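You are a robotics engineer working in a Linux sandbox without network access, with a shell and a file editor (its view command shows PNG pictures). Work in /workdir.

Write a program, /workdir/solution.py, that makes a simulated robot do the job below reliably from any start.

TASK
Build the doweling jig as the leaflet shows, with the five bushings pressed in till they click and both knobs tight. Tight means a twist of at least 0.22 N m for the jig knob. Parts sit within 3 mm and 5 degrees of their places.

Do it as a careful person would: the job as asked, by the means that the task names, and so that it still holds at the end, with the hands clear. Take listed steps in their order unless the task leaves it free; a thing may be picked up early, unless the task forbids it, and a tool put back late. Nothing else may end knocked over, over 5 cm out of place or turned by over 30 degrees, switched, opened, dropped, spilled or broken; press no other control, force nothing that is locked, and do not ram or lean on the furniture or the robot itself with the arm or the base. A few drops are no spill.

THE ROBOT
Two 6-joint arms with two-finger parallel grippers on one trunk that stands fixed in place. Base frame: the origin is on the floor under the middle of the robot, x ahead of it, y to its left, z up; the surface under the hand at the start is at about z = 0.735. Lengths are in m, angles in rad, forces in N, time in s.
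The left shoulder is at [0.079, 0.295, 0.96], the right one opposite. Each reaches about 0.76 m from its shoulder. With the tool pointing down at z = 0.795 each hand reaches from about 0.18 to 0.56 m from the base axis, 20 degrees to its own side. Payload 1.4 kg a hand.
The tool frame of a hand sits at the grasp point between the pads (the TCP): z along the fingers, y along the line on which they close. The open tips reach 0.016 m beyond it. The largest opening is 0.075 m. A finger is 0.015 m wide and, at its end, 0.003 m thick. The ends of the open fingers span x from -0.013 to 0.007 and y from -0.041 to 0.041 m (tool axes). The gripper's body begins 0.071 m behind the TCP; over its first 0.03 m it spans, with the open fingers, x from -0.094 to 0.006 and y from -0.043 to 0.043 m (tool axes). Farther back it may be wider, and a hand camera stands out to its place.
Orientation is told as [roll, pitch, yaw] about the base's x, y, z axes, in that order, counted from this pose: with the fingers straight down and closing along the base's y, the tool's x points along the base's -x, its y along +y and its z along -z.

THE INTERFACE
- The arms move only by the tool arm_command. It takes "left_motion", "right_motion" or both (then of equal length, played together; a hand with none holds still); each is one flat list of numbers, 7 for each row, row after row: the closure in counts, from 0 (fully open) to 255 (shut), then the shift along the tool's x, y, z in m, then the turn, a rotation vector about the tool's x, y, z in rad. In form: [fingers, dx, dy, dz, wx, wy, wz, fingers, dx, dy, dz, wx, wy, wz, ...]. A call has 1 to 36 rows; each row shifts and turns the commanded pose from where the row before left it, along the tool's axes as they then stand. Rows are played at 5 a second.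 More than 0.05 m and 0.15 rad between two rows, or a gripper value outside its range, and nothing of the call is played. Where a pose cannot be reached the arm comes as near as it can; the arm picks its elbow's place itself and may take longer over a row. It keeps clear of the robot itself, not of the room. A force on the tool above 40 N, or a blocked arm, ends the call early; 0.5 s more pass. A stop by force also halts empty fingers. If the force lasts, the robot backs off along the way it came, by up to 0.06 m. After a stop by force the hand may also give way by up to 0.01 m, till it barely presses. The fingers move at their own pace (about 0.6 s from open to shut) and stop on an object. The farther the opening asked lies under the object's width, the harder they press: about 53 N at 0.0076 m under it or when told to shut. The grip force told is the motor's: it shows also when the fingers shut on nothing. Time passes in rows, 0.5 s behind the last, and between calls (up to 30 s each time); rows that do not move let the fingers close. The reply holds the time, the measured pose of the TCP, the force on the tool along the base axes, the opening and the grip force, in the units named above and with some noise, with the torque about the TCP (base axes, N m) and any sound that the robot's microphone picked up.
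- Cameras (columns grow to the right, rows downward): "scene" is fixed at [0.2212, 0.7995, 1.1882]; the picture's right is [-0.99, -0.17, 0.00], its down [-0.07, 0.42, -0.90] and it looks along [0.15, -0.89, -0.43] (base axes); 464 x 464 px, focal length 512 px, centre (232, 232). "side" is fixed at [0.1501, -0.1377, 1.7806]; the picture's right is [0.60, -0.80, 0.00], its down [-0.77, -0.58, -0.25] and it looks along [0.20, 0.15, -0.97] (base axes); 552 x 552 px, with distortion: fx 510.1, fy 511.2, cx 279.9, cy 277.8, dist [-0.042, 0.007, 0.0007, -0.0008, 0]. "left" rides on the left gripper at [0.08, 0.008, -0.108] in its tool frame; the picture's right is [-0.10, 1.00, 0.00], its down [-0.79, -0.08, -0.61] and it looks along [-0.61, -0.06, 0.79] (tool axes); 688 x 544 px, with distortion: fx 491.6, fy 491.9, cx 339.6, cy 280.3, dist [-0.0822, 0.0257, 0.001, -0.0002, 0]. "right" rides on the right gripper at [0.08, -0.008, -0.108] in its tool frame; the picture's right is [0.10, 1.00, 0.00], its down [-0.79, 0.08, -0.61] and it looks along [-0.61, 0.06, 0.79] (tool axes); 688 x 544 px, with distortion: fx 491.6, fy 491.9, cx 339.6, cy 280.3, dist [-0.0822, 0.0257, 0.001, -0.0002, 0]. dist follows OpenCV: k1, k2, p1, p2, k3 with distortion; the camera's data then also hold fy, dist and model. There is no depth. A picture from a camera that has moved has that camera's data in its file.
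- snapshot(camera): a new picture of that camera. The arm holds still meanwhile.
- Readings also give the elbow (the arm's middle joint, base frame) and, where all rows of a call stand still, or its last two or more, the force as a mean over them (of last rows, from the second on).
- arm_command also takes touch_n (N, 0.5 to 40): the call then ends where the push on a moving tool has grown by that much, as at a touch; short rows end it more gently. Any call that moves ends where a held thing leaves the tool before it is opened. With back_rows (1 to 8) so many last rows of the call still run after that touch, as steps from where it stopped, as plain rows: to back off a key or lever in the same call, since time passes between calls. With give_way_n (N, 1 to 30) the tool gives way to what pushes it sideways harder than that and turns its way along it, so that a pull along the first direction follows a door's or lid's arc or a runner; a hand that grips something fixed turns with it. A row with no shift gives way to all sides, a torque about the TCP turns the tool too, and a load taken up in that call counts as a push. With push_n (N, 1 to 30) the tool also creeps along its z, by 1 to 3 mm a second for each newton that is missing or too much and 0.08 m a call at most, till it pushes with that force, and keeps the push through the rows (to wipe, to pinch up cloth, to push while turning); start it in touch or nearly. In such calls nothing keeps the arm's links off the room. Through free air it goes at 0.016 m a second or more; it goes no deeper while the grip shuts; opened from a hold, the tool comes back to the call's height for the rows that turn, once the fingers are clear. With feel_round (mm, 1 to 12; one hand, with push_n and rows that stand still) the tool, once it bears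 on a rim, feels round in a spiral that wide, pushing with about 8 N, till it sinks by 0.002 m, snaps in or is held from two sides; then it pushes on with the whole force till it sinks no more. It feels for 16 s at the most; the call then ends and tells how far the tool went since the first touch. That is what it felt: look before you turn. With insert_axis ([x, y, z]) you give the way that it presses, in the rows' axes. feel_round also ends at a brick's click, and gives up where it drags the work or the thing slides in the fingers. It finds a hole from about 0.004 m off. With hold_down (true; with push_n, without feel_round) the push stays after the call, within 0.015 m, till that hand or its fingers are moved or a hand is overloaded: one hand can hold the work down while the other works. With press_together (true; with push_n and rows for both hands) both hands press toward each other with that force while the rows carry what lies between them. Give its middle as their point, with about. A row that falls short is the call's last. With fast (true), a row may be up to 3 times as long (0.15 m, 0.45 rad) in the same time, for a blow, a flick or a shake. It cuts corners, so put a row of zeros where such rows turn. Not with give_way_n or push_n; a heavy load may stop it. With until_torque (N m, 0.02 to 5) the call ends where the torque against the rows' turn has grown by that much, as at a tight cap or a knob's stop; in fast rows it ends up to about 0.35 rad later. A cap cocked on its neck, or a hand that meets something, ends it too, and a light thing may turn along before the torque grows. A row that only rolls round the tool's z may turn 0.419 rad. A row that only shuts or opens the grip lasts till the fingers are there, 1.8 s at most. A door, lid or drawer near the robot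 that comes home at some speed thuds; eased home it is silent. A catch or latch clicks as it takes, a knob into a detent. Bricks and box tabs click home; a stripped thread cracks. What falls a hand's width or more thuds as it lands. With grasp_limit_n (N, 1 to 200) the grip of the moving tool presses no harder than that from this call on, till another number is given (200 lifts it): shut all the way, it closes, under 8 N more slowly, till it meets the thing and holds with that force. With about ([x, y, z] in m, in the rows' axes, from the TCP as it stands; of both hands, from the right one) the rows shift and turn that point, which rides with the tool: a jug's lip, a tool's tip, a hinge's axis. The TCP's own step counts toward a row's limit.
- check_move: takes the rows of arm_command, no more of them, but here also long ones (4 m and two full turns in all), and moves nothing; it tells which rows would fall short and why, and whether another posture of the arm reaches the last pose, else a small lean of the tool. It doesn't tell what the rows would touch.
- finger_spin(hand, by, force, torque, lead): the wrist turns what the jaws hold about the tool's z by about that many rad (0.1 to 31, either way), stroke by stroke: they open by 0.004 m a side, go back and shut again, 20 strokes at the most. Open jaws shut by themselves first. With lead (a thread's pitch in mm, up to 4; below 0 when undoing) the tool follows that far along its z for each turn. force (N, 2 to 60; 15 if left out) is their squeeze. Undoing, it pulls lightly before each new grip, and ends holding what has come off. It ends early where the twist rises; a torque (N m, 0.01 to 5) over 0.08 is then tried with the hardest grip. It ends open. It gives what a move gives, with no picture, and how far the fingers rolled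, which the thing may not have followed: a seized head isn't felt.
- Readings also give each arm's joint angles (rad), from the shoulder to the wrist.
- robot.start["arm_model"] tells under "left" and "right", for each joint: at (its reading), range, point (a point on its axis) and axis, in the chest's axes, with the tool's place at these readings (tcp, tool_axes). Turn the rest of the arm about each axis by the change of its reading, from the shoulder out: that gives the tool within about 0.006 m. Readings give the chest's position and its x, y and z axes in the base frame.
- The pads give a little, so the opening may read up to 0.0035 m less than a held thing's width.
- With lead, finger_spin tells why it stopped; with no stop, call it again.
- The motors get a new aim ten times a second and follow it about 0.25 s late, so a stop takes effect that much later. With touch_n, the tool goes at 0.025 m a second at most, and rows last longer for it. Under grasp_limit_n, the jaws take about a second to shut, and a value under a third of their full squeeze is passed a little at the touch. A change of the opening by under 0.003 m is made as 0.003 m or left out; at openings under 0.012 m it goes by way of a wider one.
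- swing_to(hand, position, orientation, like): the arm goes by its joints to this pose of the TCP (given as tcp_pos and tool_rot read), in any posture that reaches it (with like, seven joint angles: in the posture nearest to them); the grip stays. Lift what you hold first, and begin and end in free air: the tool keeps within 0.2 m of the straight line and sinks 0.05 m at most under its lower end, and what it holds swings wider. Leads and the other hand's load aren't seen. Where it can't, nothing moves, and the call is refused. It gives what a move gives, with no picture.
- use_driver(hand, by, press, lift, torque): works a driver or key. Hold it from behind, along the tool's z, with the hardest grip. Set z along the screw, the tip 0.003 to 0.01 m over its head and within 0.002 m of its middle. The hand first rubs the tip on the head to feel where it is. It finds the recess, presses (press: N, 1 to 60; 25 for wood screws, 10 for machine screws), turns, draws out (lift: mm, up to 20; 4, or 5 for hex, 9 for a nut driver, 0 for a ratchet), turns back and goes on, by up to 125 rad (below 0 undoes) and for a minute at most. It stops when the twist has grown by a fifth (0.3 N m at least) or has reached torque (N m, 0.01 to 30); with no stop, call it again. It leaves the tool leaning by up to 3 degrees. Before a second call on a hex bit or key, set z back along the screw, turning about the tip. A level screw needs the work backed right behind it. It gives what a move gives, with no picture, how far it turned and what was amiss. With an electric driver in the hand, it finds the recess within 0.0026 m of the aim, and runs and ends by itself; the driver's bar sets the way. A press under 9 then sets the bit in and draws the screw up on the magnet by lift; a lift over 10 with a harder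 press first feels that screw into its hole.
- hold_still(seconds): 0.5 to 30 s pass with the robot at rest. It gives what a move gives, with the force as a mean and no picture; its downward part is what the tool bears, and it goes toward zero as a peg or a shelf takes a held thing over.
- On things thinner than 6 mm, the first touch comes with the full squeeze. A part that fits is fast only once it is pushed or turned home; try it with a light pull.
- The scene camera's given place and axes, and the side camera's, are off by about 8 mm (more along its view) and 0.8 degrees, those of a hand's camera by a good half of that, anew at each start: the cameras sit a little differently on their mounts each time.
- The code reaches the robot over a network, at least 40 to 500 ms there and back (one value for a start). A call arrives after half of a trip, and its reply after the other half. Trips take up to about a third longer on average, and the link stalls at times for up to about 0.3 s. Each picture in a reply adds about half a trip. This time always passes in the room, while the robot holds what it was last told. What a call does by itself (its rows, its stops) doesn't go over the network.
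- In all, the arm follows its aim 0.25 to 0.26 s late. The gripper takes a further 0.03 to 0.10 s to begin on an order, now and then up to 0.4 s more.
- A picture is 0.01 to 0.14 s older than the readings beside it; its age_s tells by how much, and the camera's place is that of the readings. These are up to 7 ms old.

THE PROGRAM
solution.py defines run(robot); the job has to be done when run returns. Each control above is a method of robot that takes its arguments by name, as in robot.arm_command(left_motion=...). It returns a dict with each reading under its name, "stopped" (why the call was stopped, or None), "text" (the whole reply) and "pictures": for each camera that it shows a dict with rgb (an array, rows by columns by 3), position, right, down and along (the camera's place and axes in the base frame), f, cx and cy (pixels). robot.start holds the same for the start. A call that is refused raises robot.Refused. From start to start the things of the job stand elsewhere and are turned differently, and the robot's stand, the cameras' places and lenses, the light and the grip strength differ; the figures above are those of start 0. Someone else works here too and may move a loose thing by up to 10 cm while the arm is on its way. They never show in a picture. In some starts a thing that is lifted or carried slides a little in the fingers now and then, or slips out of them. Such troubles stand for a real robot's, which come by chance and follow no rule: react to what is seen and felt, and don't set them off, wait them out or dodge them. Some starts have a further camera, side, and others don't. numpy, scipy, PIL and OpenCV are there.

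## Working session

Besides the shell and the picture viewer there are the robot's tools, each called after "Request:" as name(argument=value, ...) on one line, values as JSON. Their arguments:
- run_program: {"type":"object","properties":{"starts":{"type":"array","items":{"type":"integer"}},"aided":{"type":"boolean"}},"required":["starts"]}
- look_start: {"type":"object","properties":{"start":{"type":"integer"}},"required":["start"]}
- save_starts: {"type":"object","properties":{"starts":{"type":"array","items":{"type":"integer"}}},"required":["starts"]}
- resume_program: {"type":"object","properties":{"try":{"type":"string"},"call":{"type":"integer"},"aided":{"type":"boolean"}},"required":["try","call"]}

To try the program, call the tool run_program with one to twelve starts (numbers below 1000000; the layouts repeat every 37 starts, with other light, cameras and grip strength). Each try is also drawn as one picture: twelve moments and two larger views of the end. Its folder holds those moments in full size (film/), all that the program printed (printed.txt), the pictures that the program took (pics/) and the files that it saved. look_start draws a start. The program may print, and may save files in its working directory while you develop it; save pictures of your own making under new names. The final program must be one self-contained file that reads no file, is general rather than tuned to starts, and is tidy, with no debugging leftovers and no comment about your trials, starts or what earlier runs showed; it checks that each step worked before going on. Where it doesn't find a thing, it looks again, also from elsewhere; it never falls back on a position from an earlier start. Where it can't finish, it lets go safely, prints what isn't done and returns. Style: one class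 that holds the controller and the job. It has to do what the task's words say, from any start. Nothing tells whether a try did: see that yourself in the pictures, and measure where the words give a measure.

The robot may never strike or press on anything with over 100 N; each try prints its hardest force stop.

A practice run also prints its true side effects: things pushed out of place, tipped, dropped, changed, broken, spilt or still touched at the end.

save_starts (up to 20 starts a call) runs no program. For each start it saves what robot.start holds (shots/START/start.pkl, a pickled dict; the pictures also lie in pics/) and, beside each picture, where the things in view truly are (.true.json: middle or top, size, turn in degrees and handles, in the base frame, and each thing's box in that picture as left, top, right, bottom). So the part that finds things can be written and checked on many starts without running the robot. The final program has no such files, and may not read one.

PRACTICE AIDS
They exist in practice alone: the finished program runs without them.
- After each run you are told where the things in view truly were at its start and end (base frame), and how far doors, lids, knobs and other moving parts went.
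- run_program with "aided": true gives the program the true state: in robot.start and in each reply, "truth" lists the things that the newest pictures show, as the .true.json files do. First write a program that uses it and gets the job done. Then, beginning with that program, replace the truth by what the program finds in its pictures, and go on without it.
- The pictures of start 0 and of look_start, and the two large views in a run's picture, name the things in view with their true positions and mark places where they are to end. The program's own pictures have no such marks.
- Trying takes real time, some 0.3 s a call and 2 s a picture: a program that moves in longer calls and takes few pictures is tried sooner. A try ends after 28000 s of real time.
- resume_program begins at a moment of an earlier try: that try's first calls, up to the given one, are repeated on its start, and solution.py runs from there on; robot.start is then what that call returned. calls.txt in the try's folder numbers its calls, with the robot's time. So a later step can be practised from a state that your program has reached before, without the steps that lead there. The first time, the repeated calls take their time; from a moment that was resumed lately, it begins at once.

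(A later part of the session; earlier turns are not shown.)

```bash
cd /workdir; cat dev/h_plan.py dev/j_job.py
```

```text
    # ------------------------------------------------------------ planning

    def room(self, points, slack, but=()):
        """The least room that each set of points has, beyond its slack, from the bench and the things on it.
        To the left and right of all that is known lie the low things of other benches."""
        flat = points.reshape(-1, 3)
        inside = np.minimum(flat[:, 1] - self.span[0], self.span[1] - flat[:, 1]) + 0.06
        room = np.minimum(flat[:, 2] - TABLE, 0.05).clip(None, np.maximum(flat[:, 2] - TABLE - 0.045, inside))
        near = flat[:, 0] < 0.23
        room[near] = np.minimum(room[near], distance_to(PLINTH, flat[near]) + 4 * MM)
        for part in self.parts:
            if part not in but:
                frame = self.where(part)
                near = ((flat - frame[:3, 3])**2).sum(1) < (RADIUS[part.kind] + 0.035)**2
                if near.any():
                    room[near] = np.minimum(room[near], distance_to(part.shape, local(frame, flat[near])))
        return (room.reshape(points.shape[:-1]) - slack).min(-1)

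    def postures(self, hand, tools):
        """Roughly the joint readings with the tool truly at these poses."""
        return solve_joints(hand, inverse(self.trunk(hand)) @ tools) - self.calibration[hand][:6]

    def margin(self, hand, tools):
        return joint_margin(self.postures(hand, tools))

    def rate(self, hand, tools, width, part, rise, aslant=None):
        """The cost of each pose for the hand, opened so wide: infinite where it is out of reach or something is in the
        way. The hand comes from rise above it or, to take a part, by one of its ways of retreat."""
        width = np.broadcast_to(width, tools.shape[:-2]).ravel()
        _, first, back = np.unique(np.c_[tools.reshape(-1, 16), width].round(4) + 0.0, axis=0, return_index=True, return_inverse=True)
        way = np.repeat(tools.reshape(-1, 4, 4)[first, None], 3, 1)
        away = UP if aslant is None else retreat(way[:, :1], aslant)
        way[..., :3, 3] += 4 * MM * UP + away * np.array([[0], [min(0.02, rise / 2)], [rise]])
        postures, lean = self.postures(hand, way), np.arccos(-way[:, 0, 2, 2].clip(-1, 1))
        margin, bend = joint_margin(postures).min(1), postures[..., 2].min(1) + ELBOW_BEND
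        cost, reached = np.full(len(way), np.inf), np.flatnonzero((margin > 0.035) & (lean < 66 * DEG))
        shut, slack = gripper_points(0)
        opening = gripper_points(1)[0] - shut
        for some in np.array_split(reached, len(reached) // 200 + 1):
            points = shut + opening * width[first[some], None, None, None]
            room = self.room(points @ way[some, :, :3, :3].swapaxes(-1, -2) + way[some, :, None, :3, 3], slack, [part]).min(1)
            cost[some] = np.where(room > 0, np.maximum(1.5 - room / (2.5 * MM), 0), np.inf)
        steep = way[:, 0, 2, :3] @ self.mount[hand][:3, 3] / norm(self.mount[hand][:3, 3])
        cost += np.maximum(1.5 - 6 * margin, 0) + 0.04 / bend.clip(0.1)**4 + lean**2 + 5 * np.maximum(0.45 - steep, 0)
        for tool in (tool for who, tool in self.shunned if who == hand):
            cost += 2 * np.exp(-(((way[:, 0] - tool) * (3, 3, 3, 25))**2).sum((1, 2)))
        return cost[back.ravel()].reshape(tools.shape[:-2])

    def allows(self, move, tools):
        """Whether the hand can bring the held part to these poses."""
        points, slack = gripper_points(move.width + 2 * LET_GO)
        room = self.room(np.array([place(tool, points) for tool in tools]), slack, [move.part])
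        return self.margin(move.hand, np.array(tools)).min() > 0.01 and room.min() > -7 * MM

    def taking_costs(self, hand, part, grip, frames, wanted=True):
        """For the part at each of these frames: the cost of taking it by each grip, from above and aslant."""
        usable = np.broadcast_to(wanted, grip.cost.shape)
        costs = np.full((2, len(frames), len(usable)), np.inf)
        for aslant in (0, 1)[:1 + (len(frames) == 1)]:
            tools = frames[:, None] @ grip.take[usable]
            eyes = (tools @ self.mount[hand])[..., :3, 3] + 0.03 * retreat(tools, aslant)
            blind = self.hidden(eyes.reshape(-1, 3), frames[0, :3, 3], None, part).reshape(eyes.shape[:2])
            cost = self.rate(hand, tools, grip.opening[usable], part, HOVER, aslant)
            costs[aslant][:, usable] = cost + 0.3 * aslant + 3 * blind
        return costs + grip.cost

    def placing_costs(self, hand, part, grip, frames, rise, wanted):
        """The cost of setting the part down at each of these frames in each grip."""
        costs, wanted = np.full((len(frames), len(wanted)), np.inf), wanted & (grip.firm | (frames[0, 2, 2] < 0.5))
        costs[:, wanted] = self.rate(hand, frames[:, None] @ grip.hold[wanted], grip.width[wanted] + 2 * LET_GO, part, rise)
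        if frames[0, 2, 2] > 0.9 and frames[0, 2, 3] > TABLE + 0.025:
            costs += (grip.hold[:, 0, 3] / 0.044)**2
            if part.kind == "knob":
                costs += np.isinf(np.roll(costs, 3, 0)) + 0.5 * np.isinf(np.roll(costs, 6, 0))
        return costs

    def cheapest(self, part, taking, frames, rise, onward=0.0):
        """The cheapest move of the part, in one grip, to one of the frames."""
        grip, best = rest_of(part).grip, Record(cost=np.inf)
        for hand in HANDS:
            first = taking[hand].min(0)
            total = self.placing_costs(hand, part, grip, frames, rise, np.isfinite(first)) + first + np.reshape(onward, (-1, 1))
            if total.min() < best.cost:
                goal, index = np.unravel_index(total.argmin(), total.shape)
                best = Record(**{name: values[index] for name, values in vars(grip).items()}, part=part, hand=hand, goal=goal, stage=None)
                best.cost, best.aslant, best.roll = total.min(), taking[hand][:, index].argmin(), norm((best.take - best.hold)[2, :3])
        return best

    def free_spots(self, part):
        """Spots on the bench, well apart, that are handy and clear enough to set the part down."""
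        spots = np.array([(x, y, TABLE + 0.008) for x in np.arange(0.26, 0.53, 0.015) for y in np.arange(-0.5, 0.33, 0.015)])
        spots = spots[[cv2.pointPolygonTest(self.bench_area, spot[:2], False) > 0 for spot in spots]]
        clear = np.min([distance_to(other.shape, local(self.where(other), spots)) for other in self.parts if other is not part], 0)
        rating, chosen = np.minimum(clear, 0.065) - 0.12 * np.hypot(spots[:, 0] - 0.36, 0.4 * (spots[:, 1] - part.frame[1, 3])), []
        for index in np.argsort(-rating):
            if clear[index] > 0.026 and all(norm(spots[index] - spot) > 0.05 for spot in chosen):
                chosen.append(spots[index])
        return [spot * (1, 1, 0) for spot in chosen]

    def plan_push(self, part):
        """The best way to push the part to where it is easier to take: its cost, the hand, its first pose and its shift."""
        body, best = place(part.frame, points_on(part.shape)), (np.inf, None, None, None)
        middle = np.r_[(body.min(0) + body.max(0))[:2] / 2, TABLE + 4 * MM]
        body[:, 2] = body[:, 2].clip(TABLE + 4 * MM)
        ways = np.array([rot_z(turn * DEG)[:, 0] for turn in range(0, 360, 20)])
        tools, frames = poking(range(-60, 31, 15), (0, -20, 20, -38, 38, -48, 48, -56, 56)), np.array([shifted(part.frame, PUSH * way) for way in ways])
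        onward = np.min([self.taking_costs(hand, part, rest_of(part).grip, frames).min((0, 2)) for hand in HANDS], 0)
        far = np.min([np.linalg.norm(frames[:, :2, 3] - shoulder(hand)[:2], axis=1) for hand in HANDS], 0).clip(0.55)
        for way, cost in zip(ways, np.minimum(onward, 12) + 80 * far + self.random.random(len(ways))):
            if self.room(np.array([body + share * PUSH * way for share in (0.5, 1)]), MM, [part]).min() > 0:
                first, shift = shifted(tools, middle + (((body - middle) @ way).min() - 0.013) * way), (PUSH + 0.008) * way
                for hand in HANDS:
                    costs = cost + self.rate(hand, first, 0, None, 0.035) + self.rate(hand, shifted(first, shift), 0, part, 0.035)
                    best = min(best, (costs.min(), hand, first[costs.argmin()], shift), key=lambda push: push[0])
        return best

    def plan(self, parts, goals, rise):
        """The best next move to bring one of the parts to one of the goals: straight there, or first to a spot
        on the bench where either hand can take it in a better grip."""
        taking = [{hand: self.taking_costs(hand, part, rest_of(part).grip, part.frame[None])[:, 0] for hand in HANDS} for part in parts]
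        best = min((self.cheapest(part, costs, goals, rise) for part, costs in zip(parts, taking)), key=lambda move: move.cost)
        ways = RESTS[parts[0].kind][:2] * int(best.cost >= DEAR)
        for way, (part, costs) in product(ways, zip(parts, taking)):
            downward = rest_of(part).grip.hold[:, :3, 2] @ way.frame[2, :3] < -0.4
            handy = best.cost < 2 * DEAR or part.kind in MARKS and any(rest_of(part) is other for other in ways)
            if not (np.isfinite(list(costs.values())) & downward).any() or way is not ways[0] and handy:
                continue
            laying = np.where((part.kind in MARKS and way is not ways[0]) & (way.grip.hold[:, 2, 2] < -0.55), DEAR, np.inf)
            last = {hand: np.minimum(self.placing_costs(hand, part, way.grip, goals, rise, np.isfinite(way.grip.cost)).min(0), laying)
                    for hand in HANDS}
            for tried, spot in enumerate(self.free_spots(part)):
                if best.cost < DEAR - 1.5 + 0.25 * tried:
                    break
                frames, body = laid_out(way, spot), points_on(part.shape)
                frames = frames[self.room(np.array([place(frame, body) + 0.012 * UP for frame in frames]), 8 * MM, [part]) > 0]
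                if len(frames):
                    onward = np.min([(self.taking_costs(hand, part, way.grip, frames, np.isfinite(last[hand]))[0] + last[hand]).min(1)
                                     for hand in HANDS], 0)
                    good = np.argsort(onward)[:8]
                    move = self.cheapest(part, costs, frames[good], HOVER, onward[good] + DETOUR)
                    if move.cost < best.cost:
                        best, move.stage = move, frames[good[move.goal]]
        return best

    # ------------------------------------------------------------ the job

    def find_all(self):
        """Looks over the bench till the bed and all the parts are known."""
        while self.surveys < 3 and (len(self.tied) < 2 or any(self.lacking(seat.kind) for seat in self.seats)):
            self.survey()
        if len(self.tied) < 2:
            raise Mishap("the bed was not found")
        spots = [part.frame[:2, 3] for part in self.parts if part.kind != "leaflet"]
        self.bench_area = cv2.convexHull(np.array(spots, np.float32))

    def search(self, kind, spot):
        """Looks for a part around the spot where it was last known, and then all over the bench."""
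        for offset in (0, 0), (0.1, 0.1), (0.1, -0.1), (-0.1, -0.1), (-0.1, 0.1):
            if self.lacking(kind):
                views = self.look_at(np.r_[spot[:2] + offset, TABLE], 0.2)
                if views:
                    self.find_large(views, 9) if kind in FOOTPRINTS else self.find_small(views, 9, 12, 2)
        if self.lacking(kind) and self.surveys < 7:
            self.survey(9)

    def fetch(self, seat):
        """Brings a part to its seat, by way of the bench where its first grip won't do."""
        if not self.loose(seat.kind) and self.surveys < 7:
            self.survey(9)
        for _ in range(4):
            if not self.loose(seat.kind):
                raise Mishap(f"no {seat.kind} was found")
            lift = 6 * MM * (seat.kind in HEADS or seat.kind == "knob")
            goals = np.array([shifted(self.bed.frame @ frame, lift * UP) for frame in seat.frames])
            move = self.plan(self.loose(seat.kind), goals, seat.entry + 0.012 - lift)
            if not np.isfinite(move.cost):
                self.push(self.loose(seat.kind)[self.random.integers(len(self.loose(seat.kind)))])
            self.pick(move)
            if move.stage is None:
                self.insert(move, seat)
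                if seat.kind == "knob":
                    self.start_knob(move, seat)
                return self.leave_seated(move, seat)
            self.put_down(move, move.stage)
        raise Mishap(f"no good grip on the {seat.kind} was found")

    def recover(self, mishap, seat):
        """Gets the hands empty and clear, and finds again what was lost; it may have dropped into the seat."""
        lost = getattr(mishap, "part", None)
        if lost and lost is not self.bed:
            last, dropped = inverse(self.bed.frame) @ self.where(lost), lost.parent in HANDS
            self.parts = [part for part in self.parts if part is not lost]
            self.carried = None
        for hand in HANDS:
            if self.tool(hand)[2, 3] < TABLE + 0.15:
                self.relax(hand)
                self.rise(hand, 0.03 if self.margin(hand, shifted(self.tool(hand), 0.03 * UP)) > 0.03 else 0.01)
        if self.carried:
            self.put_down(self.carried, self.carried.origin)
        if lost is self.bed:
            self.loosen(self.bed, on_bench(0.06, 0.3))
            self.survey()
        elif lost:
            at_seat = norm((last - seat.frames[0])[:2, 3]) < 0.012
            if not (at_seat and dropped):
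                self.search(lost.kind, place(self.bed.frame, last[:3, 3]))
            if at_seat and self.lacking(lost.kind):
                self.parts.append(lost)
                seat.part, seat.frame = lost, self.seat_frame(seat, np.argmax(seat.frames[:, :3, 0] @ last[:3, 0]))
                self.suppose_seated(seat)
                self.confirm(seat)

    def fit(self, seat):
        """Does one step of the leaflet; after a mishap it goes on from what then is the case."""
        last, self.heard = None, ""
        for _ in range(12):
            try:
                if last:
                    print(f"Trying again: {last}.")
                    self.recover(last, seat)
                if seat.part is None:
                    self.fetch(seat)
                if seat.kind in HEADS:
                    self.press(seat)
                if seat.kind == "knob":
                    self.screw_down(seat)
                seat.done = True
                return
            except Mishap as mishap:
                last = mishap
        raise last

    def build(self):
        try:
            self.find_all()
            for seat in self.seats:
                self.fit(seat)
        except Mishap as mishap:
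            print(f"Stopped: {mishap}.")
        with suppress(Mishap):
            if self.carried:
                self.put_down(self.carried, self.carried.origin)
        for hand in HANDS:
            with suppress(Mishap):
                self.park(hand)
        undone = [seat.kind for seat in self.seats if not seat.done]
        print("Not done: " + ", ".join(undone) + "." if undone else "The jig is built.")


def run(robot):
    JigBuilder(robot).build()
```

```bash
cd /workdir; cat dev/i_act.py
```

```text
    # ------------------------------------------------------------ handling parts

    def held_by(self, hand):
        return [part for part in self.parts if part.parent == hand]

    def refind(self, view, part):
        """Fits a part that should lie before the hand anew, if enough of it is in view. Raises a Mishap unless it lies about as was believed."""
        if self.visible_edges(view, part)[2] < 0.25:
            return
        self.parts.remove(part)
        view.unexplained = self.unexplained(view)
        way = rest_of(part)
        centre = place(part.frame, local(way.frame, TABLE * UP))
        turns = np.arange(-3, 4) * 2 * DEG if part.kind in FOOTPRINTS else way.turns
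        found = self.identify([view], part.kind, [turned(part.frame, centre, turn) for turn in turns], 0.011)
        if found.score < FAINT:
            raise Lost(part, f"the {part.kind} is not where it was")
        self.parts.append(part)
        change = twist_between(part.frame, found.frame)
        part.frame = found.frame
        if part.kind in FOOTPRINTS:
            part.frame = part.frame @ pose((-change[:3] @ part.frame[:3, 0], 0, 0))
            if not self.fit_lengthwise(view, part):
                raise Lost(part, f"the {part.kind} does not end where it did")
        self.forget(part, on_bench(1.5 * MM, min(3 * DEG, MM / RADIUS[part.kind]) * (len(turns) > 1)))
        if self.sight(view, part, 0.3) > 0.5 and self.turn_over(view, part):
            raise Mishap(f"the {part.kind} lies the other way up")
        if abs(change[5]) > 9 * DEG and part.kind != "knob":
            raise Mishap(f"the {part.kind} has turned")

    def pick(self, move):
        """Takes the part as planned and lifts it."""
        part, hand = move.part, move.hand

        def aim(back):
            tool = self.where(part) @ move.take
            return shifted(tool, back * retreat(tool, move.aslant))

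        self.set_jaws(hand, move.opening + 0.014)
        self.go_to(hand, aim(HOVER))
        self.settle(hand, aim(0.03), 5 * MM, 6 * MM)
        self.shunned.append((hand, aim(0)))
        self.refind(self.look(hand), part)
        if self.margin(hand, aim(0)) < 0.005:
            raise Mishap(f"the {part.kind} is out of reach in this grip")
        self.set_jaws(hand, move.opening)
        if not (self.settle(hand, aim(0.025), 2 * MM, 5 * MM) and self.settle(hand, aim(0.008), MM, 3 * MM)
                and self.settle(hand, aim(0), MM, MM, step=3 * MM)):
            raise Mishap(f"the hand did not get to the {part.kind}")
        squeeze = move.width - self.work_jaws(hand, 0)
        if not move.least < squeeze < 4.5 * MM:
            self.work_jaws(hand, move.opening)
            raise Lost(part, f"the fingers did not get the {part.kind} squarely")
        self.shunned.pop()
        self.carried, move.origin = move, part.frame
        nominal, tool = inverse(move.hold), self.tool(hand)
        move.grasp = shifted(nominal, (local(tool, part.frame[:3, 3]) - nominal[:3, 3]) * (1, 0, 1))
        part.parent, part.frame = hand, move.grasp
        self.forget(part, HOLD_SPREADS[0])
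        self.steer(hand, [shifted(tool, 0.008 * UP + back * retreat(tool, move.aslant)) for back in (0, HOVER)], 0.025, rest=0)

    def push(self, part):
        """Pushes a part that no hand can take a little way along the bench, with the shut fingertips."""
        cost, hand, first, shift = self.plan_push(part)
        if np.isfinite(cost):
            self.shunned.append((hand, first))
            first = shifted(first, -part.frame[:3, 3])
            self.set_jaws(hand, 0.035)
            self.go_to(hand, shifted(first, part.frame[:3, 3] + 0.035 * UP))
            self.work_jaws(hand, 0.035)
            self.refind(self.look(hand), part)
            self.work_jaws(hand, 0)
            first = shifted(first, part.frame[:3, 3])
            if self.settle(hand, shifted(first, 0.025 * UP), 2 * MM, 4 * MM) and self.settle(hand, first, 1.5 * MM, 1.5 * MM, step=5 * MM):
                self.steer(hand, [shifted(first, shift)], 3 * MM)
                part.frame = shifted(part.frame, 0.8 * shift)
        raise Lost(part, f"no hand could bring the {part.kind} from where it lay")

    def check_hold(self, move):
        """Looks at the held part; it counts as slid in the fingers if that explains the picture clearly better.
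        Returns the view."""
        part, hand = move.part, move.hand
        if self.reading[hand + "_gripper_width"] < move.width - 6 * MM:
            raise Lost(part, f"the {part.kind} slipped out")
        view = self.look(hand)
        before, best = self.memory(), (-1,)
        for slid, spread in enumerate(HOLD_SPREADS):
            if best[0] < 0.8 - 0.06 * slid:
                self.recall(before)
                part.frame = move.grasp
                self.forget(part, spread + np.repeat([0, 0.2 * move.roll], 3))
                best = max(best, (max(self.sight(view, part, 0.4), 0.35) - 0.08 * slid, slid, self.memory()), key=lambda fit: fit[0])
        self.recall(best[2])
        if part.kind in FOOTPRINTS:
            self.fit_lengthwise(view, part)
        if best[1]:
            move.grasp = part.frame
        return view

    def see_jig(self, view):
        """Corrects the place of the bed and of what stands on it, as this hand sees them."""
        self.loosen(self.bed, np.array([0.6 * MM, 0.6 * MM, 0, 0, 0, 0.3 * DEG]))
        if self.sight(view, self.bed, 0.7) < 0.7:
            doubt = self.doubt.copy()
            self.loosen(self.bed, np.array([6 * MM, 6 * MM, 0, 0, 0, 3 * DEG]))
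            share = self.sight(view, self.bed, 0.6)
            if share < 0.6:
                self.doubt = doubt
            if share < 0.4 and len(self.visible_edges(view, self.bed)[0]) > 60:
                raise Lost(self.bed, "the bed is not where it was")
        for seat in self.seats:
            if seat.done and seat.kind in ("stop", "spacer", "bar"):
                self.sight(view, seat.part, 0.6)

    def look_past(self, move, view, tool):
        """Sees the jig from where, beside this pose, the held bar hides it least."""
        def shown(beside):
            supposed = Record(**{**vars(view), "joints": self.joints_for(move.hand, beside)})
            return sum(len(self.visible_edges(supposed, seat.part)[0]) for seat in self.seats if seat.kind == "spacer")

        besides = [shifted(tool, self.bed.frame[:3, :3] @ (x, y, 0.015)) for x in (0, -0.04, 0.04, -0.08, 0.08) for y in (-0.05, 0.05)]
        besides = [beside for beside in besides if np.isfinite(self.rate(move.hand, beside[None], OPEN, move.part, 0))]
        if besides:
            self.steer(move.hand, [max(besides, key=shown)], 0.025, rest=2)
            self.see_jig(self.check_hold(move))
            self.steer(move.hand, [tool], 0.025)

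    def feed(self, move, goal, entry, end, sweeps=5):
        """Lets the held part down toward its goal in short, soft steps. Where it catches, it is swept lightly across
        the spot, each time another way. Returns how far above and how far beside its goal it is left."""
        part, hand = move.part, move.hand
        ends, width = leading_points(part.kind) * (goal[2, 2] > 0.7), self.reading[hand + "_gripper_width"]
        idle = solve_joints(hand, self.command[hand]) - self.joints(hand)

        def aim(offset, force=0 * UP, turn=0.0):
            frame = twisted(goal, centre + np.r_[offset, 0, 0, turn])
            return chain(hand, self.loaded(hand, frame @ inverse(part.frame), place(frame, ends).mean(0), force) + idle)[0]

        centre, depth, tried, stopped = np.zeros(6), np.inf, 0, None
        for left in range(70, -1, -1):
            offsets = place(self.where(part), ends) - place(goal, ends)
            height, aside = offsets[:, 2].max(), np.hypot(offsets[:, 0], offsets[:, 1]).max()
            caught, slid = height > depth + 3.5 * MM, abs(self.reading[hand + "_gripper_width"] - width) > MM
            if height < end or caught and (tried == sweeps or height < end + 2 * MM) or slid or stopped or not left:
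                return height, aside
            if height < entry - 3 * MM:
                centre = (centre + np.r_[offsets[:, :2].mean(0), 0, 0, 0, twist_between(goal, self.where(part))[5]]) / 2
            if caught:
                way, turn = rot_z(1.95 * left)[:, 0], self.random.normal(0, 0.5 * MM / RADIUS[part.kind]) * (len(ends) > 1)
                push = (2.5 + 0.4 * tried * (height < entry - 3 * MM)) * -UP
                aims = 3 * [aim((height + 2.5 * MM) * UP - SWEEP * way, turn=turn)] + 2 * [aim(height * UP - SWEEP * way, push, turn)]
                aims += [aim(height * UP + share * SWEEP * way, push + 0.3 * norm(push) * way, turn) for share in np.linspace(-1, 1, 5)]
                depth, tried = height - 5 * MM, tried + 1
            else:
                depth = max(min(depth, height) - (3 if height > entry - 2 * MM else 6) * MM, end - 4 * MM)
                aims, tried = [aim(depth * UP)], tried * (height > entry - 3 * MM)
            stopped = self.play({hand: self.rows(hand, aims, 0.03)})

    def let_go(self, move):
        self.relax(move.hand)
        self.carried = None
        self.work_jaws(move.hand, move.width + 2 * LET_GO)

    def rise(self, hand, height=0.03):
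        self.steer(hand, [shifted(self.tool(hand), height * UP)], rest=0)

    def put_down(self, move, goal):
        """Sets the held part down on the bench; one that has slid too far to be set straight is left to tip over."""
        part, hand = move.part, move.hand

        def aim(above):
            if not self.allows(move, [goal @ inverse(part.frame)]):
                part.frame = inverse(move.hold)
            return shifted(goal, above * UP) @ inverse(part.frame)

        self.travel(hand, aim(0.03))
        self.check_hold(move)
        self.settle(hand, aim(0.008), 2 * MM, 3 * MM, place(part.frame, leading_points(part.kind)))
        self.feed(move, goal, 0.003, MM, 0)
        self.let_go(move)
        part.parent, part.frame = None, goal
        self.forget(part, on_bench(3 * MM, 5 * DEG))
        self.rise(hand, HOVER)

    def seat_frame(self, seat, index):
        """Where the part belongs, in the bed's frame; a bushing's hole goes with the bar."""
        frame = seat.frames[index].copy()
        if seat.kind in HEADS:
            bar = next(part for part in self.parts if part.kind == "bar")
            frame[:2, 3] = place(bar.frame, (frame[0, 3] * np.sign(bar.frame[0, 0]), 0, 0))[:2]
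        return frame

    def insert(self, move, seat):
        """Brings the held part over its seat and feeds it onto its pegs or stud, or into its hole."""
        part, hand = move.part, move.hand
        ends, end = leading_points(part.kind), seat.proud + (3 if part.kind in HEADS else 1.5) * MM
        enough = seat.entry - 5 * MM if part.kind in HEADS else end + 2.5 * MM

        def goal():
            return self.bed.frame @ self.seat_frame(seat, move.goal)

        def aim(above):
            return shifted(goal(), (seat.entry + above) * UP) @ inverse(part.frame)

        self.travel(hand, aim(0.022))
        for _ in range(5):
            self.settle(hand, aim(0.01), 3 * MM, 4 * MM)
            view = self.check_hold(move)
            self.look_past(move, view, aim(0.01)) if part.kind == "bar" else self.see_jig(view)
            if not self.allows(move, [aim(0), aim(end - seat.entry)]):
                break
            self.settle(hand, aim(0.003), 1.2 * MM, 2 * MM, place(part.frame, ends))
            self.see_jig(self.check_hold(move))
            self.settle(hand, aim(0.002), 0.6 * MM, 1.5 * MM, place(part.frame, ends))
            height, aside = self.feed(move, goal(), seat.entry, end)
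            if height < enough and aside < 4.5 * MM:
                return
            self.relax(hand)
            self.steer(hand, [aim(0.01)], 0.008)
            self.loosen(self.bed, np.array([2 * MM, 2 * MM, 0, 0, 0, DEG]))
        self.shunned.append((hand, aim(end - seat.entry)))
        raise Mishap(f"the {part.kind} would not go to its place")

    def suppose_seated(self, seat, raised=0.0):
        """From now on the seat's part counts as resting there unfastened, or as caught so much higher and askew."""
        part = seat.part
        part.parent, part.frame = self.bed, shifted(seat.frame, (seat.proud + raised) * UP)
        spread = (1.5, 1.5, 3, 5, 5, 0.2) if raised else (0.4, 0.4, 2, 0.05, 0.05, 20 if seat.kind == "knob" else 0.2)
        self.forget(part, np.repeat([MM, DEG], 3) * spread)

    def is_seated(self, view, seat):
        """Whether the view shows the seat's part down in its place; a bushing only has to be in its hole."""
        self.see_jig(view)
        for raised in (0, 7 * MM)[:1 + (seat.kind in HEADS)]:
            self.suppose_seated(seat, raised)
            if self.sight(view, seat.part, 0.55) > 0.55:
                return seat.part.frame[2, 3] < seat.frame[2, 3] + seat.proud + (11 if seat.kind in HEADS else 3.5) * MM
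        self.suppose_seated(seat)
        return False

    def leave_seated(self, move, seat):
        """Lets the part go, and sees that it stays at its seat."""
        hand = move.hand
        self.let_go(move)
        seat.part, seat.frame = move.part, self.seat_frame(seat, move.goal)
        self.suppose_seated(seat)
        if seat.kind == "knob":
            self.work_jaws(hand, 0.05)
        seen = self.is_seated(self.look(hand), seat)
        self.rise(hand, max(seat.entry + 0.012, 0.035))
        self.confirm(seat, seen)

    def confirm(self, seat, seen=False):
        """Makes sure, by more looks if need be, that the seat's part is there."""
        part = seat.part
        for _ in range(3):
            for view in [] if seen else self.look_at(place(self.where(part), (0, 0, 0.01)), 0.08):
                seen = self.is_seated(view, seat)
                self.shunned.append((view.hand, self.tool(view.hand)))
        if not seen:
            seat.part = None
            raise Lost(part, f"the {part.kind} did not stay at its place")
        if not seat.proud:
            part.frame[2, 3] = seat.frame[2, 3]
            self.forget(part, np.repeat([MM, DEG], 3) * (0.4, 0.4, 0.1, 0.05, 0.02, 0.2))

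    # ------------------------------------------------------------ pressing and screwing

    def lean_on(self, hand, tools, point, force, rest=2, **options):
        """Goes through these poses while pressing down on the point."""
        aims = [chain(hand, self.loaded(hand, tool, point, -force * UP))[0] for tool in tools]
        return self.play({hand: self.rows(hand, aims, 0.03)}, rest, **options)

    def press(self, seat):
        """Presses the bushing in with the shut fingertips, harder and harder, till it clicks."""
        part = seat.part

        def top():
            return place(self.where(part), (0, 0, HEAD * MM))

        tools = shifted(poking((0, -8, 8, -14, 14, -20, 20, -28, 28)), top())
        options = [(cost + 4 * (1 + tool[2, 2]) + 0.3 * abs(solve_joints(hand, tool) - self.joints(hand)).max(), hand, index)
                   for hand in HANDS for index, (tool, cost) in enumerate(zip(tools, self.rate(hand, tools, 0, part, 0.03)))]
        for cost, hand, index in sorted(options):
            if np.isfinite(cost) and joint_margin(self.loaded(hand, tools[index], top(), -38 * UP)) > 0.02:
                break
        else:
            raise Mishap(f"no hand can press the {part.kind}")
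        offset, tip = shifted(tools[index], -top()), local(tools[index], top())
        self.set_jaws(hand, 0.035)
        self.go_to(hand, shifted(offset, top() + 0.02 * UP))
        self.is_seated(self.look(hand), seat)
        self.set_jaws(hand, 0)
        self.play({hand: []}, rest=2)
        self.settle(hand, shifted(offset, top() + 0.005 * UP), MM, 2 * MM, [tip], 0.008)
        self.steer(hand, [shifted(offset, top() - 0.002 * UP)], 3 * MM)
        start = self.tool(hand)
        for force in (8, 16, 22, 27, 31, 35, 38) * int(place(start, tip)[2] < top()[2] + 6 * MM):
            stopped = self.lean_on(hand, [start], place(start, tip), force)
            if stopped or self.clicked() or norm((place(self.tool(hand), tip) - top())[:2]) > 7 * MM:
                break
        self.play({hand: self.rows(hand, [self.as_read(hand, shifted(start, up * UP)) for up in (0, 0.025)], 0.03)}, rest=0)
        if not self.clicked():
            self.shunned.append((hand, start))
            self.confirm(seat)
            raise Mishap(f"the {part.kind} did not click")
        part.frame = seat.frame.copy()

    def clicked(self):
        return "snap" in self.heard or "click" in self.heard

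    def free_arc(self, hand, part, tools):
        """For poses that follow each other around the knob: the costs along the arc from each, for half a turn."""
        costs = self.rate(hand, tools, 0.05, part, 0.01)
        return costs[..., (np.arange(tools.shape[-3])[:, None] + np.arange(31)) % tools.shape[-3]]

    def best_stroke(self, part):
        """The hand, its first pose in the knob's frame and the angle for the best way to turn the knob."""
        frame, best = pose(self.where(part)[:3, 3]), (0.0,)
        holds = np.array([pose(axes=rot_z(-step * ARC_STEP)) for step in range(60)]) @ KNOB_HOLDS[:, None]
        for hand in HANDS:
            costs = self.free_arc(hand, part, frame @ holds)
            worth = np.arange(31) / (1 + 0.5 * costs.cumsum(-1) / np.arange(1, 32) + 0.15 * np.maximum.accumulate(costs, -1))
            lean, first, steps = np.unravel_index(worth.argmax(), worth.shape)
            if worth.max() > best[0]:
                best = worth.max(), hand, holds[lean, first], steps * ARC_STEP
        if not best[0]:
            raise Mishap("no hand can turn the knob")
        return best[1:]

    def stroke(self, hand, axis, angle, piece, force, limit):
        """Turns the gripped knob clockwise, piece by piece, pressing on it so that the bed stays put.
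        Returns how far it went, and the twists that were felt; it stops at the limit."""
        start, twists, done = self.tool(hand), [], 0.0
        if force:
            self.lean_on(hand, [start], axis, force, rest=0)
        while done < angle - DEG and (not twists or twists[-1] < limit):
            angles = np.linspace(done, min(done + piece, angle), int(np.ceil(min(piece, angle - done) / (7.5 * DEG))) + 1)[1:]
            guard = {"until_torque": 0.2} if piece > 10 * DEG else {}
            stopped = self.lean_on(hand, [turned(start, axis, -a) for a in angles], axis, force, **guard)
            twists.append(limit if stopped else self.reading[hand + "_torque"][2])
            done = angles[-1]
        self.relax(hand)
        return wrap(heading(start[:3, 1]) - heading(self.tool(hand)[:3, 1]) - np.pi / 2) + np.pi / 2, twists

    def start_knob(self, move, seat):
        """Gives the knob, still in the grip it came in, its first turn, and tries by a light pull whether the thread
        has taken; if not, it is set on anew."""
        part, hand = move.part, move.hand
        for left in range(2, -1, -1):
            axis = self.where(part)[:3, 3]
            costs = self.free_arc(hand, part, np.array([turned(self.tool(hand), axis, -step * ARC_STEP) for step in range(60)]))[0]
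            self.stroke(hand, axis, np.isfinite(costs[1:].cumsum()).sum() * ARC_STEP, np.pi, 4, 0.3)
            if not left or self.holds_fast(hand):
                break
            self.rise(hand, 0.015)
            self.insert(move, seat)
        move.goal = np.argmax(seat.frames[:, :3, 0] @ self.bed.frame[:3, :3].T @ self.where(part)[:3, 0])

    def holds_fast(self, hand):
        """Whether what the hand grips withstands a light pull."""
        before = self.tool(hand)
        self.steer(hand, [shifted(before, 0.012 * UP)], 4 * MM)
        return self.tool(hand)[2, 3] < before[2, 3] + 4.5 * MM

    def see_knob(self, hand, part):
        view = self.look(hand)
        self.see_jig(view)
        self.loosen(part, (0, 0, MM, 0, 0, 20 * DEG))
        return self.sight(view, part, 0.5)

    def screw_down(self, seat):
        """Runs the knob down its stud stroke by stroke, and tightens it."""
        part, seated = seat.part, seat.frames[0, 2, 3]
        hand, hold, angle = self.best_stroke(part)
        self.set_jaws(hand, 0.05)
        self.go_to(hand, shifted(hold, self.where(part)[:3, 3] + 0.025 * UP))
        self.see_knob(hand, part)
        drag, snug, total, tightenings = [0.03], False, 0.0, 0
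        while total < 20 * np.pi and tightenings < 3:
            axis = self.where(part)[:3, 3]
            self.settle(hand, shifted(hold, axis), 2 * MM, 2 * MM)
            if self.work_jaws(hand, 0) < 0.033:
                self.work_jaws(hand, 0.05)
                self.rise(hand)
                raise Mishap("the fingers missed the knob")
            near, idle = part.frame[2, 3] < seated + 2.3 * MM, np.median(drag)
            if snug:
                went, twists = self.stroke(hand, axis, min(angle, 45 * DEG), 3 * DEG, 22, idle + TIGHT)
            else:
                went, twists = self.stroke(hand, axis, angle, 45 * DEG if near else np.pi, 12 * near, idle + 0.2)
                drag += twists
            tight = snug and max(twists) > idle + (TIGHT if not tightenings else 0.7 * TIGHT)
            tightenings += snug and max(twists) > idle + 0.2
            snug, before, total = max(twists) >= idle + 0.2, total, total + max(went, 10 * DEG)
            part.frame = twisted(part.frame, np.array([0, 0, -PITCH * went / (2 * np.pi), 0, 0, -went]))
            part.frame[2, 3] = max(part.frame[2, 3], seated)
            self.work_jaws(hand, 0.05)
            if snug or total // (3 * np.pi) > before // (3 * np.pi):
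                self.see_knob(hand, part)
            if tight:
                self.rise(hand)
                if part.frame[2, 3] > seated + 2.5 * MM:
                    raise Mishap("the knob jammed before it was down")
                return
            back = [shifted(turned(hold, np.zeros(3), -a), self.where(part)[:3, 3]) for a in np.linspace(went, 0, 2 + int(went / 0.3))[1:]]
            self.play({hand: self.rows(hand, [self.as_read(hand, tool) for tool in back], fast=True)}, fast=True)
        self.rise(hand)
        raise Mishap("the knob did not get tight")
```

```bash
cd /workdir; cat dev/z_dev.py dev/x_full.py dev/x_topple.py dev/lab.py; cat tmp/t13.py
```

```text
# ==== development only ====
import pickle as _pk, time as _time, os as _os, re as _re
np.set_printoptions(precision=2, suppress=True, linewidth=170)
class Spy:
    def __init__(s, robot, n=0):
        s.r=robot; s.start=robot.start; s.Refused=robot.Refused; s.n=n; s.f=open('log.pkl','wb'); s.put('start',{},robot.start); s.truth=robot.start.get('truth')
    def put(s,name,kw,o):
        o=dict(o); o['pictures']={k:{a:b for a,b in p.items() if a!='rgb'} for k,p in o.get('pictures',{}).items()}; o.pop('arm_model',None)
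        _pk.dump((s.n,name,kw,o),s.f); s.f.flush()
    def __getattr__(s,name):
        def f(**kw):
            o=getattr(s.r,name)(**kw); s.n+=1; s.put(name,kw,o)
            if o.get('truth'): s.truth=o['truth']
            return o
        return f
START=int(_re.findall(r'start(\d+)',_os.getcwd())[-1]) if 'start' in _os.getcwd() else 0
_NAMES={'jig bed':'bed','jig fence':'fence','jig stop':'stop','guide bar':'bar','turned spacer':'spacer','thick jig washer':'washer','small drill bushing':'small bushing','medium drill bushing':'medium bushing','large drill bushing':'large bushing','jig knob':'knob','bushing holder':'holder'}
_LOCKS=[]; _NOTES=open('notes.txt','w')
class Dev(JigBuilder):
    def find_bed(s,views):
        import fcntl
        if not _LOCKS: _LOCKS.append(open(f'/tmp/lock{START%3}','w')); fcntl.flock(_LOCKS[0],fcntl.LOCK_EX)
        super().find_bed(views)
    quiet=False; trace_calls=False
    def note(s,*a): print(f"[{s.robot.n} {s.reading['t']:.0f}s]",*a,file=_NOTES,flush=True)
    def call(s,control,**kw):
        r=super().call(control,**kw); extra=[l for l in s.reading['text'].split('\n') if not _re.match(r'(t:|left_|right_|chest|left joints|right joints|stops so far)',l)]
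        if r or extra: s.note('  !',control,r,extra)
        s.watch()
        return r
    def sight(s,view,part,needed=0.4):
        a=s.where(part,view); t=s.true_chain(view.hand,view.joints)[0]; r=super().sight(view,part,needed); b=s.where(part,view); t2=s.true_chain(view.hand,view.joints)[0]
        if not s.quiet:
            d=twist_between(inverse(t)@a,inverse(t2)@b); s.note(f'  sight {part.kind} {r:.2f} in tool',d[:3]/MM,d[3:]/DEG)
            s.shown=(view,)
            if part.kind not in('bed','spacer') or part.parent is not s.bed and part is not s.bed or r<.7: s.draw(view)
        return r
    def draw(s,view):
        im=view.rgb[...,::-1].copy()
        for p in s.parts:
            e=s.visible_edges(view,p)[:2]
            if len(e[0]):
                for u in trace(view,s.camera(view),s.where(p,view),*e)[1]: cv2.circle(im,tuple(int(k) for k in np.round(u).clip(-9,1e4)),0,(255,0,255),-1)
        cv2.imwrite(f'v{view.n:03d}.jpg',im[::-1,::-1],[1,93])
    def look(s,hand):
        v=super().look(hand); v.n=s.robot.n
        if not s.quiet: _pk.dump((s.state(),{k:x for k,x in vars(v).items() if k in('hand','joints','width','focal','centre','rgb','n')}),open(f'view{v.n:03d}.pkl','wb'))
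        return v
    def state(s):
        return _pk.dumps({k:v for k,v in vars(s).items() if k not in('robot','reading','shown','views','close')}|{'reading':{k:v for k,v in s.reading.items() if k not in('pictures','arm_model')}})
    def checkpoint(s,tag):
        open(f'cp{s.robot.n:03d}.pkl','wb').write(s.state()); s.note('== checkpoint',tag)
    @classmethod
    def restore(c,robot,run,n):
        s=c.__new__(c); s.robot=Spy(robot,n); vars(s).update(_pk.load(open(f'/workdir/runs/{run}/cp{n:03d}.pkl','rb')))
        for p in s.parts: p.shape=SHAPES.get(p.kind,p.shape)
        if not hasattr(s,'command'): s.command={h:s.read_tool(h) for h in HANDS}
        return s
    seen_truth={}
    def watch(s):
        pass
    def true_of(s,part):
        T=[t for t in s.robot.truth or [] if _NAMES.get(t['name'])==part.kind]
        if not T: return ''
        t=min(T,key=lambda t:norm(t['centre']-s.where(part)[:3,3])); return f"TRUE {t['centre']} y{t['yaw']} t{t['tilt']}"
    def survey(s,ways=1):
        s.quiet=True; t=_time.time()
        try: super().survey(ways)
        finally:
            s.quiet=False; s.close=s.shown=None
            while _LOCKS: _LOCKS.pop().close()
            import gc,ctypes; gc.collect(); ctypes.CDLL(None).malloc_trim(0)
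        s.note('survey',round(_time.time()-t),'s real; lacking',[k for k in list(SHAPES) if s.lacking(k)])
    def look_at(s,spot,d):
        q=s.quiet; s.quiet=False; V=super().look_at(spot,d); s.quiet=q; s.note('  look_at',spot,d,[v.hand for v in V]); s.close=V; return V
    def best_sightings(s,views,spot,kinds,ways=1):
        r=super().best_sightings(views,spot,kinds,ways)
        if len(views)==1 and r and r[0].score>.2: s.note('   sightings',spot[:2],[(k.kind[:6],round(float(k.score),2)) for k in r[:3]])
        return r
    def accept(s,views,g):
        q=s.quiet; s.quiet=len(views)>1; super().accept(views,g); s.quiet=q; s.note('  found',g.kind,round(float(g.score),2),s.parts[-1].frame[:3,3]*1000)
    def identify(s,views,kind,frames,reach):
        r=super().identify(views,kind,frames,reach); s.last_score=r.score; return r
    last_score=-1
    def plan_push(s,part):
        r=super().plan_push(part); s.note('plan_push',r[0],r[1],r[3],s.true_of(part)); return r
    def holds_fast(s,hand):
        a=s.tool(hand)[2,3]; r=super().holds_fast(hand); s.note('  pull',r,f'{(s.tool(hand)[2,3]-a)/MM:.1f}',s.reading[hand+'_force'],s.true_of(s.carried.part),[(t['centre'],t['tilt']) for t in s.robot.truth or [] if t['name']=='jig bed']); return r
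    def refind(s,view,part):
        try: super().refind(view,part)
        finally: s.note('  refind',part.kind,round(float(s.last_score),2),s.true_of(part))
    def plan(s,parts,goals,rise):
        t=_time.time(); m=super().plan(parts,goals,rise)
        if np.isfinite(m.cost): s.note('plan',m.part.kind,m.hand,f'cost {m.cost:.1f} stage',m.stage is not None and m.stage[:2,3],f'lean {np.arccos(-(s.where(m.part)@m.take)[2,2])/DEG:.0f}>{np.arccos(-m.hold[2,2])/DEG:.0f} roll {m.roll/DEG:.0f} aslant {m.aslant} {_time.time()-t:.0f}s')
        return m
    def pick(s,m):
        try: super().pick(m)
        finally: s.note('  picked',m.part.kind,f"width {s.reading[m.hand+'_gripper_width']/MM:.1f}/{m.width/MM:.0f}",s.reading[m.hand+'_grasp_force'])
    bias=0
    def feed(s,m,goal,entry,end,*a):
        n=s.robot.n; e=twist_between(goal,s.where(m.part)); b=np.zeros(3)
        if s.bias and not a and not hasattr(m,'biased'):
            m.biased=1; b=s.bias*MM*rot_z(s.random.uniform(0,7))[:,0]; goal=shifted(goal,b); s.settle(m.hand,shifted(goal,(entry+2*MM)*UP)@inverse(m.part.frame),.6*MM,1.5*MM)
        s.track=[]; s.tracked=(m,goal); h=super().feed(m,goal,entry,end,*a); s.tracked=None; e2=twist_between(goal,s.where(m.part))
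        s.note(f'  feed {s.robot.n-n} calls from',e[:3]/MM,e[3:]/DEG,'to',e2[:3]/MM,s.reading[m.hand+'_force'],s.true_of(m.part))
        s.note('   track',m.part.kind,'bias',b[:2]/MM,' '.join(s.track)); return h
    tracked=None
    def play(s,rows,rest=1,**o):
        r=super().play(rows,rest,**o)
        if s.tracked:
            m,goal=s.tracked; ends=leading_points(m.part.kind); d=(place(s.where(m.part),ends)-place(goal,ends))/MM
            s.track.append(f"S({d[:,0].mean():.1f},{d[:,1].mean():.1f}){d[:,2].max():.1f}" if len(rows[m.hand])>6 else f"{d[:,2].max():.1f}")
        return r
    def stroke(s,hand,axis,angle,piece,force,limit):
        r=super().stroke(hand,axis,angle,piece,force,limit); s.note(f'  stroke {r[0]/DEG:.0f}/{angle/DEG:.0f} F{force}',r[1],[(t['centre'][2],t['yaw']) for t in s.robot.truth or [] if t['name']=='jig bed' or t['name']=='jig knob' and t['centre'][2]>.8]); return r
    def lean_on(s,hand,tools,point,force,rest=2,**o):
        r=super().lean_on(hand,tools,point,force,rest,**o)
        if s.closure[hand]==255 and s.reading[hand+'_gripper_width']<0.01: s.note('  press',force,s.reading[hand+'_force'],(s.tool(hand)-tools[0])[:3,3]/MM,f'lean {np.arccos(-tools[0][2,2])/DEG:.0f}')
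        return r
    def fit(s,seat):
        if not seat.done: s.checkpoint(seat.kind); super().fit(seat)
    def find_all(s):
        if s.bench_area is None: super().find_all()
    def recover(s,m,seat):
        s.note('MISHAP',m); super().recover(m,seat)
    def check_hold(s,m):
        g=m.grasp; q=s.quiet; v=super().check_hold(m)
        if m.grasp is not g: t=twist_between(g,m.grasp); s.note('  SLID',t[:3]/MM,t[3:]/DEG,s.true_of(m.part))
        return v
def run(robot):
    import traceback
    J=Dev(Spy(robot))
    try: J.build()
    except Exception: print(traceback.format_exc()[-700:])
    
class Top(Dev):
    dropped=()
    def insert(s,m,seat):
        part,hand=m.part,m.hand
        if part.kind not in MARKS or part.kind in s.dropped: return super().insert(m,seat)
        s.dropped=(*s.dropped,part.kind); body=points_on(part.shape); opts=[]
        pts,sl=gripper_points(m.width+0.03)
        for spot in [m.origin[:3,3]*(1,1,0)]+s.free_spots(part):
            for turn in range(0,360,15):
                for roll in ((74,) if part.kind=='bar' else (55,)):
                  for sg in (1,-1):
                    f=pose(spot,rot_z(turn*DEG)@rot_x(sg*roll*DEG)); f=shifted(f,(TABLE+(0.012 if part.kind=='bar' else .005)-place(f,body)[:,2].min())*UP); t=f@inverse(part.frame)
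                    mg=s.margin(hand,np.array([t,shifted(t,.06*UP)])).min()
                    if mg>0.1: opts.append((min(s.room(place(t,pts)[None],sl,[part])[0],.005)+min(s.room((place(f,body)+.02*UP)[None],0,[part])[0],.025)+.01*min(mg,.3),len(opts),t,f))
        r,_,t,f=max(opts); s.note('TOPPLE',part.kind,r,f[:3,3])
        s.travel(hand,shifted(t,.03*UP)); s.settle(hand,t,2*MM,2*MM); s.work_jaws(hand,m.width+0.03); s.carried=None
        part.parent,part.frame=None,f; s.rise(hand,.06); s.look(hand); s.note('TOPPLED',s.true_of(part))
        raise Lost(part,f'test: toppled the {part.kind}')
    def build(s):
        s.find_all()
        for seat in s.seats[:5]:
            try: s.fit(seat)
            except Mishap as m:
                print('FAILED',seat.kind,m)
                if s.carried: s.put_down(s.carried,s.carried.origin)
        for h in HANDS: s.park(h)
        print([k.done for k in s.seats[:5]])
def run(robot):
    import traceback
    J=(Top if 44<START<54 else Dev)(Spy(robot))
    try: J.build()
    except Exception: print(traceback.format_exc()[-700:])
import sys,pickle,time,glob,os
D='/workdir/dev/'
FILES=sorted(glob.glob(D+'[a-m]_*.py'))
exec(compile(''.join(open(f).read() for f in FILES),'sol','exec'))
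np.set_printoptions(precision=2,suppress=True,linewidth=170)
TRUTH=pickle.load(open('/workdir/tmp/T.pkl','rb'))
NAMES={'jig bed':'bed','jig fence':'fence','jig stop':'stop','guide bar':'bar','turned spacer':'spacer','thick jig washer':'washer','small drill bushing':'small bushing','medium drill bushing':'medium bushing','large drill bushing':'large bushing','jig knob':'knob','bushing holder':'holder'}
def fake(start): return JigBuilder(Record(start=start))
def load_view(J,l):
    h=l['hand']; J.reading=dict(J.reading); J.reading.update({h+'_tcp_pos':l['p'],h+'_tool_rot':l['rpy'],h+'_gripper_width':l['w']})
    return J.make_view(h,l['pic'])
def overlay(J,view,sc=1,parts=None,flip=True):
    im=cv2.resize(view.rgb,None,fx=sc,fy=sc,interpolation=cv2.INTER_CUBIC)[...,::-1].copy()
    for p in parts or (J.parts+[new_part('fingers',np.eye(4),view.hand)]*(view.width>0.07)):
        e=J.visible_edges(view,p)[:2]
        if len(e[0])==0: continue
        for u in trace(view,J.camera(view),J.where(p,view),*e)[1]:
            cv2.circle(im,tuple(int(k) for k in np.round((u+0.5)*sc-0.5).clip(-9,1e4)),int(sc>2),(255,0,0),-1)
    return im[::-1,::-1].copy() if flip else im
def sheet(ims,cols,out='/workdir/tmp/m.png'):
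    H=max(i.shape[0] for i in ims);W=max(i.shape[1] for i in ims)
    ims=[np.pad(i,((0,H-i.shape[0]),(0,W-i.shape[1]),(0,0))) for i in ims]
    while len(ims)%cols: ims.append(ims[0]*0)
    cv2.imwrite(out,np.vstack([np.hstack(ims[i:i+cols]) for i in range(0,len(ims),cols)]))
def load_log(run):
    out=[]; f=open(f'/workdir/runs/{run}/log.pkl','rb')
    files=sorted([g for g in glob.glob(f'/workdir/runs/{run}/pics/*.png') if g.endswith(('left.png','right.png'))],key=lambda g:(int(os.path.basename(g).split('_')[0]),g))
    while True:
        try: out.append(pickle.load(f))
        except EOFError: break
    shots=[e for e in out if e[1]=='snapshot' and e[2]['camera'] in HANDS]
    for e,g in zip(shots[::-1],files[::-1]): e[3]['pictures'][e[2]['camera']]['file']=g
    for h,g in zip(HANDS,files):
        if h in out[0][3]['pictures']: out[0][3]['pictures'][h]['file']=g
    return out
def with_rgb(o):
    o=dict(o); o['pictures']={k:dict(p,rgb=cv2.imread(p['file'])[...,::-1].copy()) for k,p in o['pictures'].items() if 'file' in p}; return o
def survey_views(run,count=12):
    L=load_log(run); J=fake(with_rgb(L[0][3])); V=[]
    for n,name,kw,o in L[1:]:
        if name=='snapshot':
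            h=kw['camera']; V.append(J.make_view(h,with_rgb(o)['pictures'][h]))
            if len(V)==count: break
        elif 'left_tcp_pos' in o: J.reading=o
    return J,V
def truth_frame(t):
    k=NAMES[t['name']]; c=np.array(t['centre']); yaw=t['yaw']*DEG
    if k=='stop': yaw+=np.pi/2
    if 'bushing' in k: return shifted(pose(axes=rot_z(yaw+np.pi))@RESTS[k][0].frame,(*c[:2],0))
    return pose((*c[:2],TABLE),rot_z(yaw))
def truth_scene(s):
    J=fake(pickle.load(open('/workdir/shots/6/start.pkl','rb')))
    for t in TRUTH[s]:
        k=NAMES.get(t['name'])
        if k=='bed': J.bed.frame=truth_frame(t)
        elif k: J.add(new_part(k,truth_frame(t)),on_bench(.001,.01))
    J.bench_area=cv2.convexHull(np.array([p.frame[:2,3] for p in J.parts],np.float32))
    J.span=min(p.frame[1,3] for p in J.parts),max(p.frame[1,3] for p in J.parts)
    return J
def load_state(run,n):
    st,v=pickle.load(open(f'/workdir/runs/{run}/view{n:03d}.pkl','rb')); J=JigBuilder.__new__(JigBuilder); vars(J).update(pickle.loads(st))
    for p in J.parts: p.shape=SHAPES.get(p.kind,p.shape)
    view=Record(**v,fields={},free=np.ones(v['rgb'].shape[:2],np.uint8),tones=develop(dict(rgb=v['rgb'],f=500,cx=0,cy=0)).tones); J.mask_gripper(view)
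    return J,view
def crop(J,view,point,half=50,sc=4,parts=None):
    c=project(view,J.camera(view),point); im=overlay(J,view,sc,parts,False) if parts!=[] else cv2.resize(view.rgb[...,::-1].copy(),None,fx=sc,fy=sc,interpolation=cv2.INTER_CUBIC)
    return cv2.getRectSubPix(im,(2*half*sc,2*half*sc),tuple(float(k) for k in np.clip(c,0,(687,543))*sc))[::-1,::-1].copy()
def unpack(item):
    J=JigBuilder.__new__(JigBuilder); vars(J).update(pickle.loads(item[0])); V=[]
    for p in J.parts: p.shape=SHAPES.get(p.kind,p.shape)
    for v in item[1]:
        view=Record(**v,fields={},free=np.ones(v['rgb'].shape[:2],np.uint8),tones=develop(dict(rgb=v['rgb'],f=500,cx=0,cy=0)).tones); J.mask_gripper(view); view.unexplained=J.unexplained(view); V.append(view)
    return J,V,item[2]
exec(open('/workdir/dev/lab.py').read())
for s in map(int,sys.argv[1:]):
    J=truth_scene(s); out=[]; t0=time.time()
    for S in seats():
        goals=J.bed.frame@S.frames; lift=0.006*('bushing' in S.kind)+0.008*(S.kind=='knob'); goals[:,2,3]+=lift
        c=[p for p in J.parts if p.kind==S.kind and p.parent is None]
        if not c: out.append(S.kind[:3]+':none'); continue
        for k in range(3):
            m=J.plan(c,goals,S.entry+0.012-lift)
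            if np.isfinite(m.cost) and m.stage is not None: m.part.frame=m.stage; out.append(f'[{m.hand[0]}{m.cost:.1f}>')
            else: break
        p=m.part if np.isfinite(m.cost) else c[0]
        if not np.isfinite(m.cost): out.append(f'**{S.kind}{p.frame[:2,3]} take:'+''.join(h[0] for h in HANDS if np.isfinite(J.taking_costs(h,p,rest_of(p).grip,p.frame[None])).any()))
        else: out.append(f"{m.hand[0]}{m.cost:.1f}"+f"({np.arccos(-m.hold[2,2])/DEG*np.sign(-m.hold[2,0]):.0f})"*(S.kind in HEADS))
        p.parent=J.bed; p.frame=S.frames[0]
    print(s,' '.join(out),f'{time.time()-t0:.0f}s',flush=True)
```

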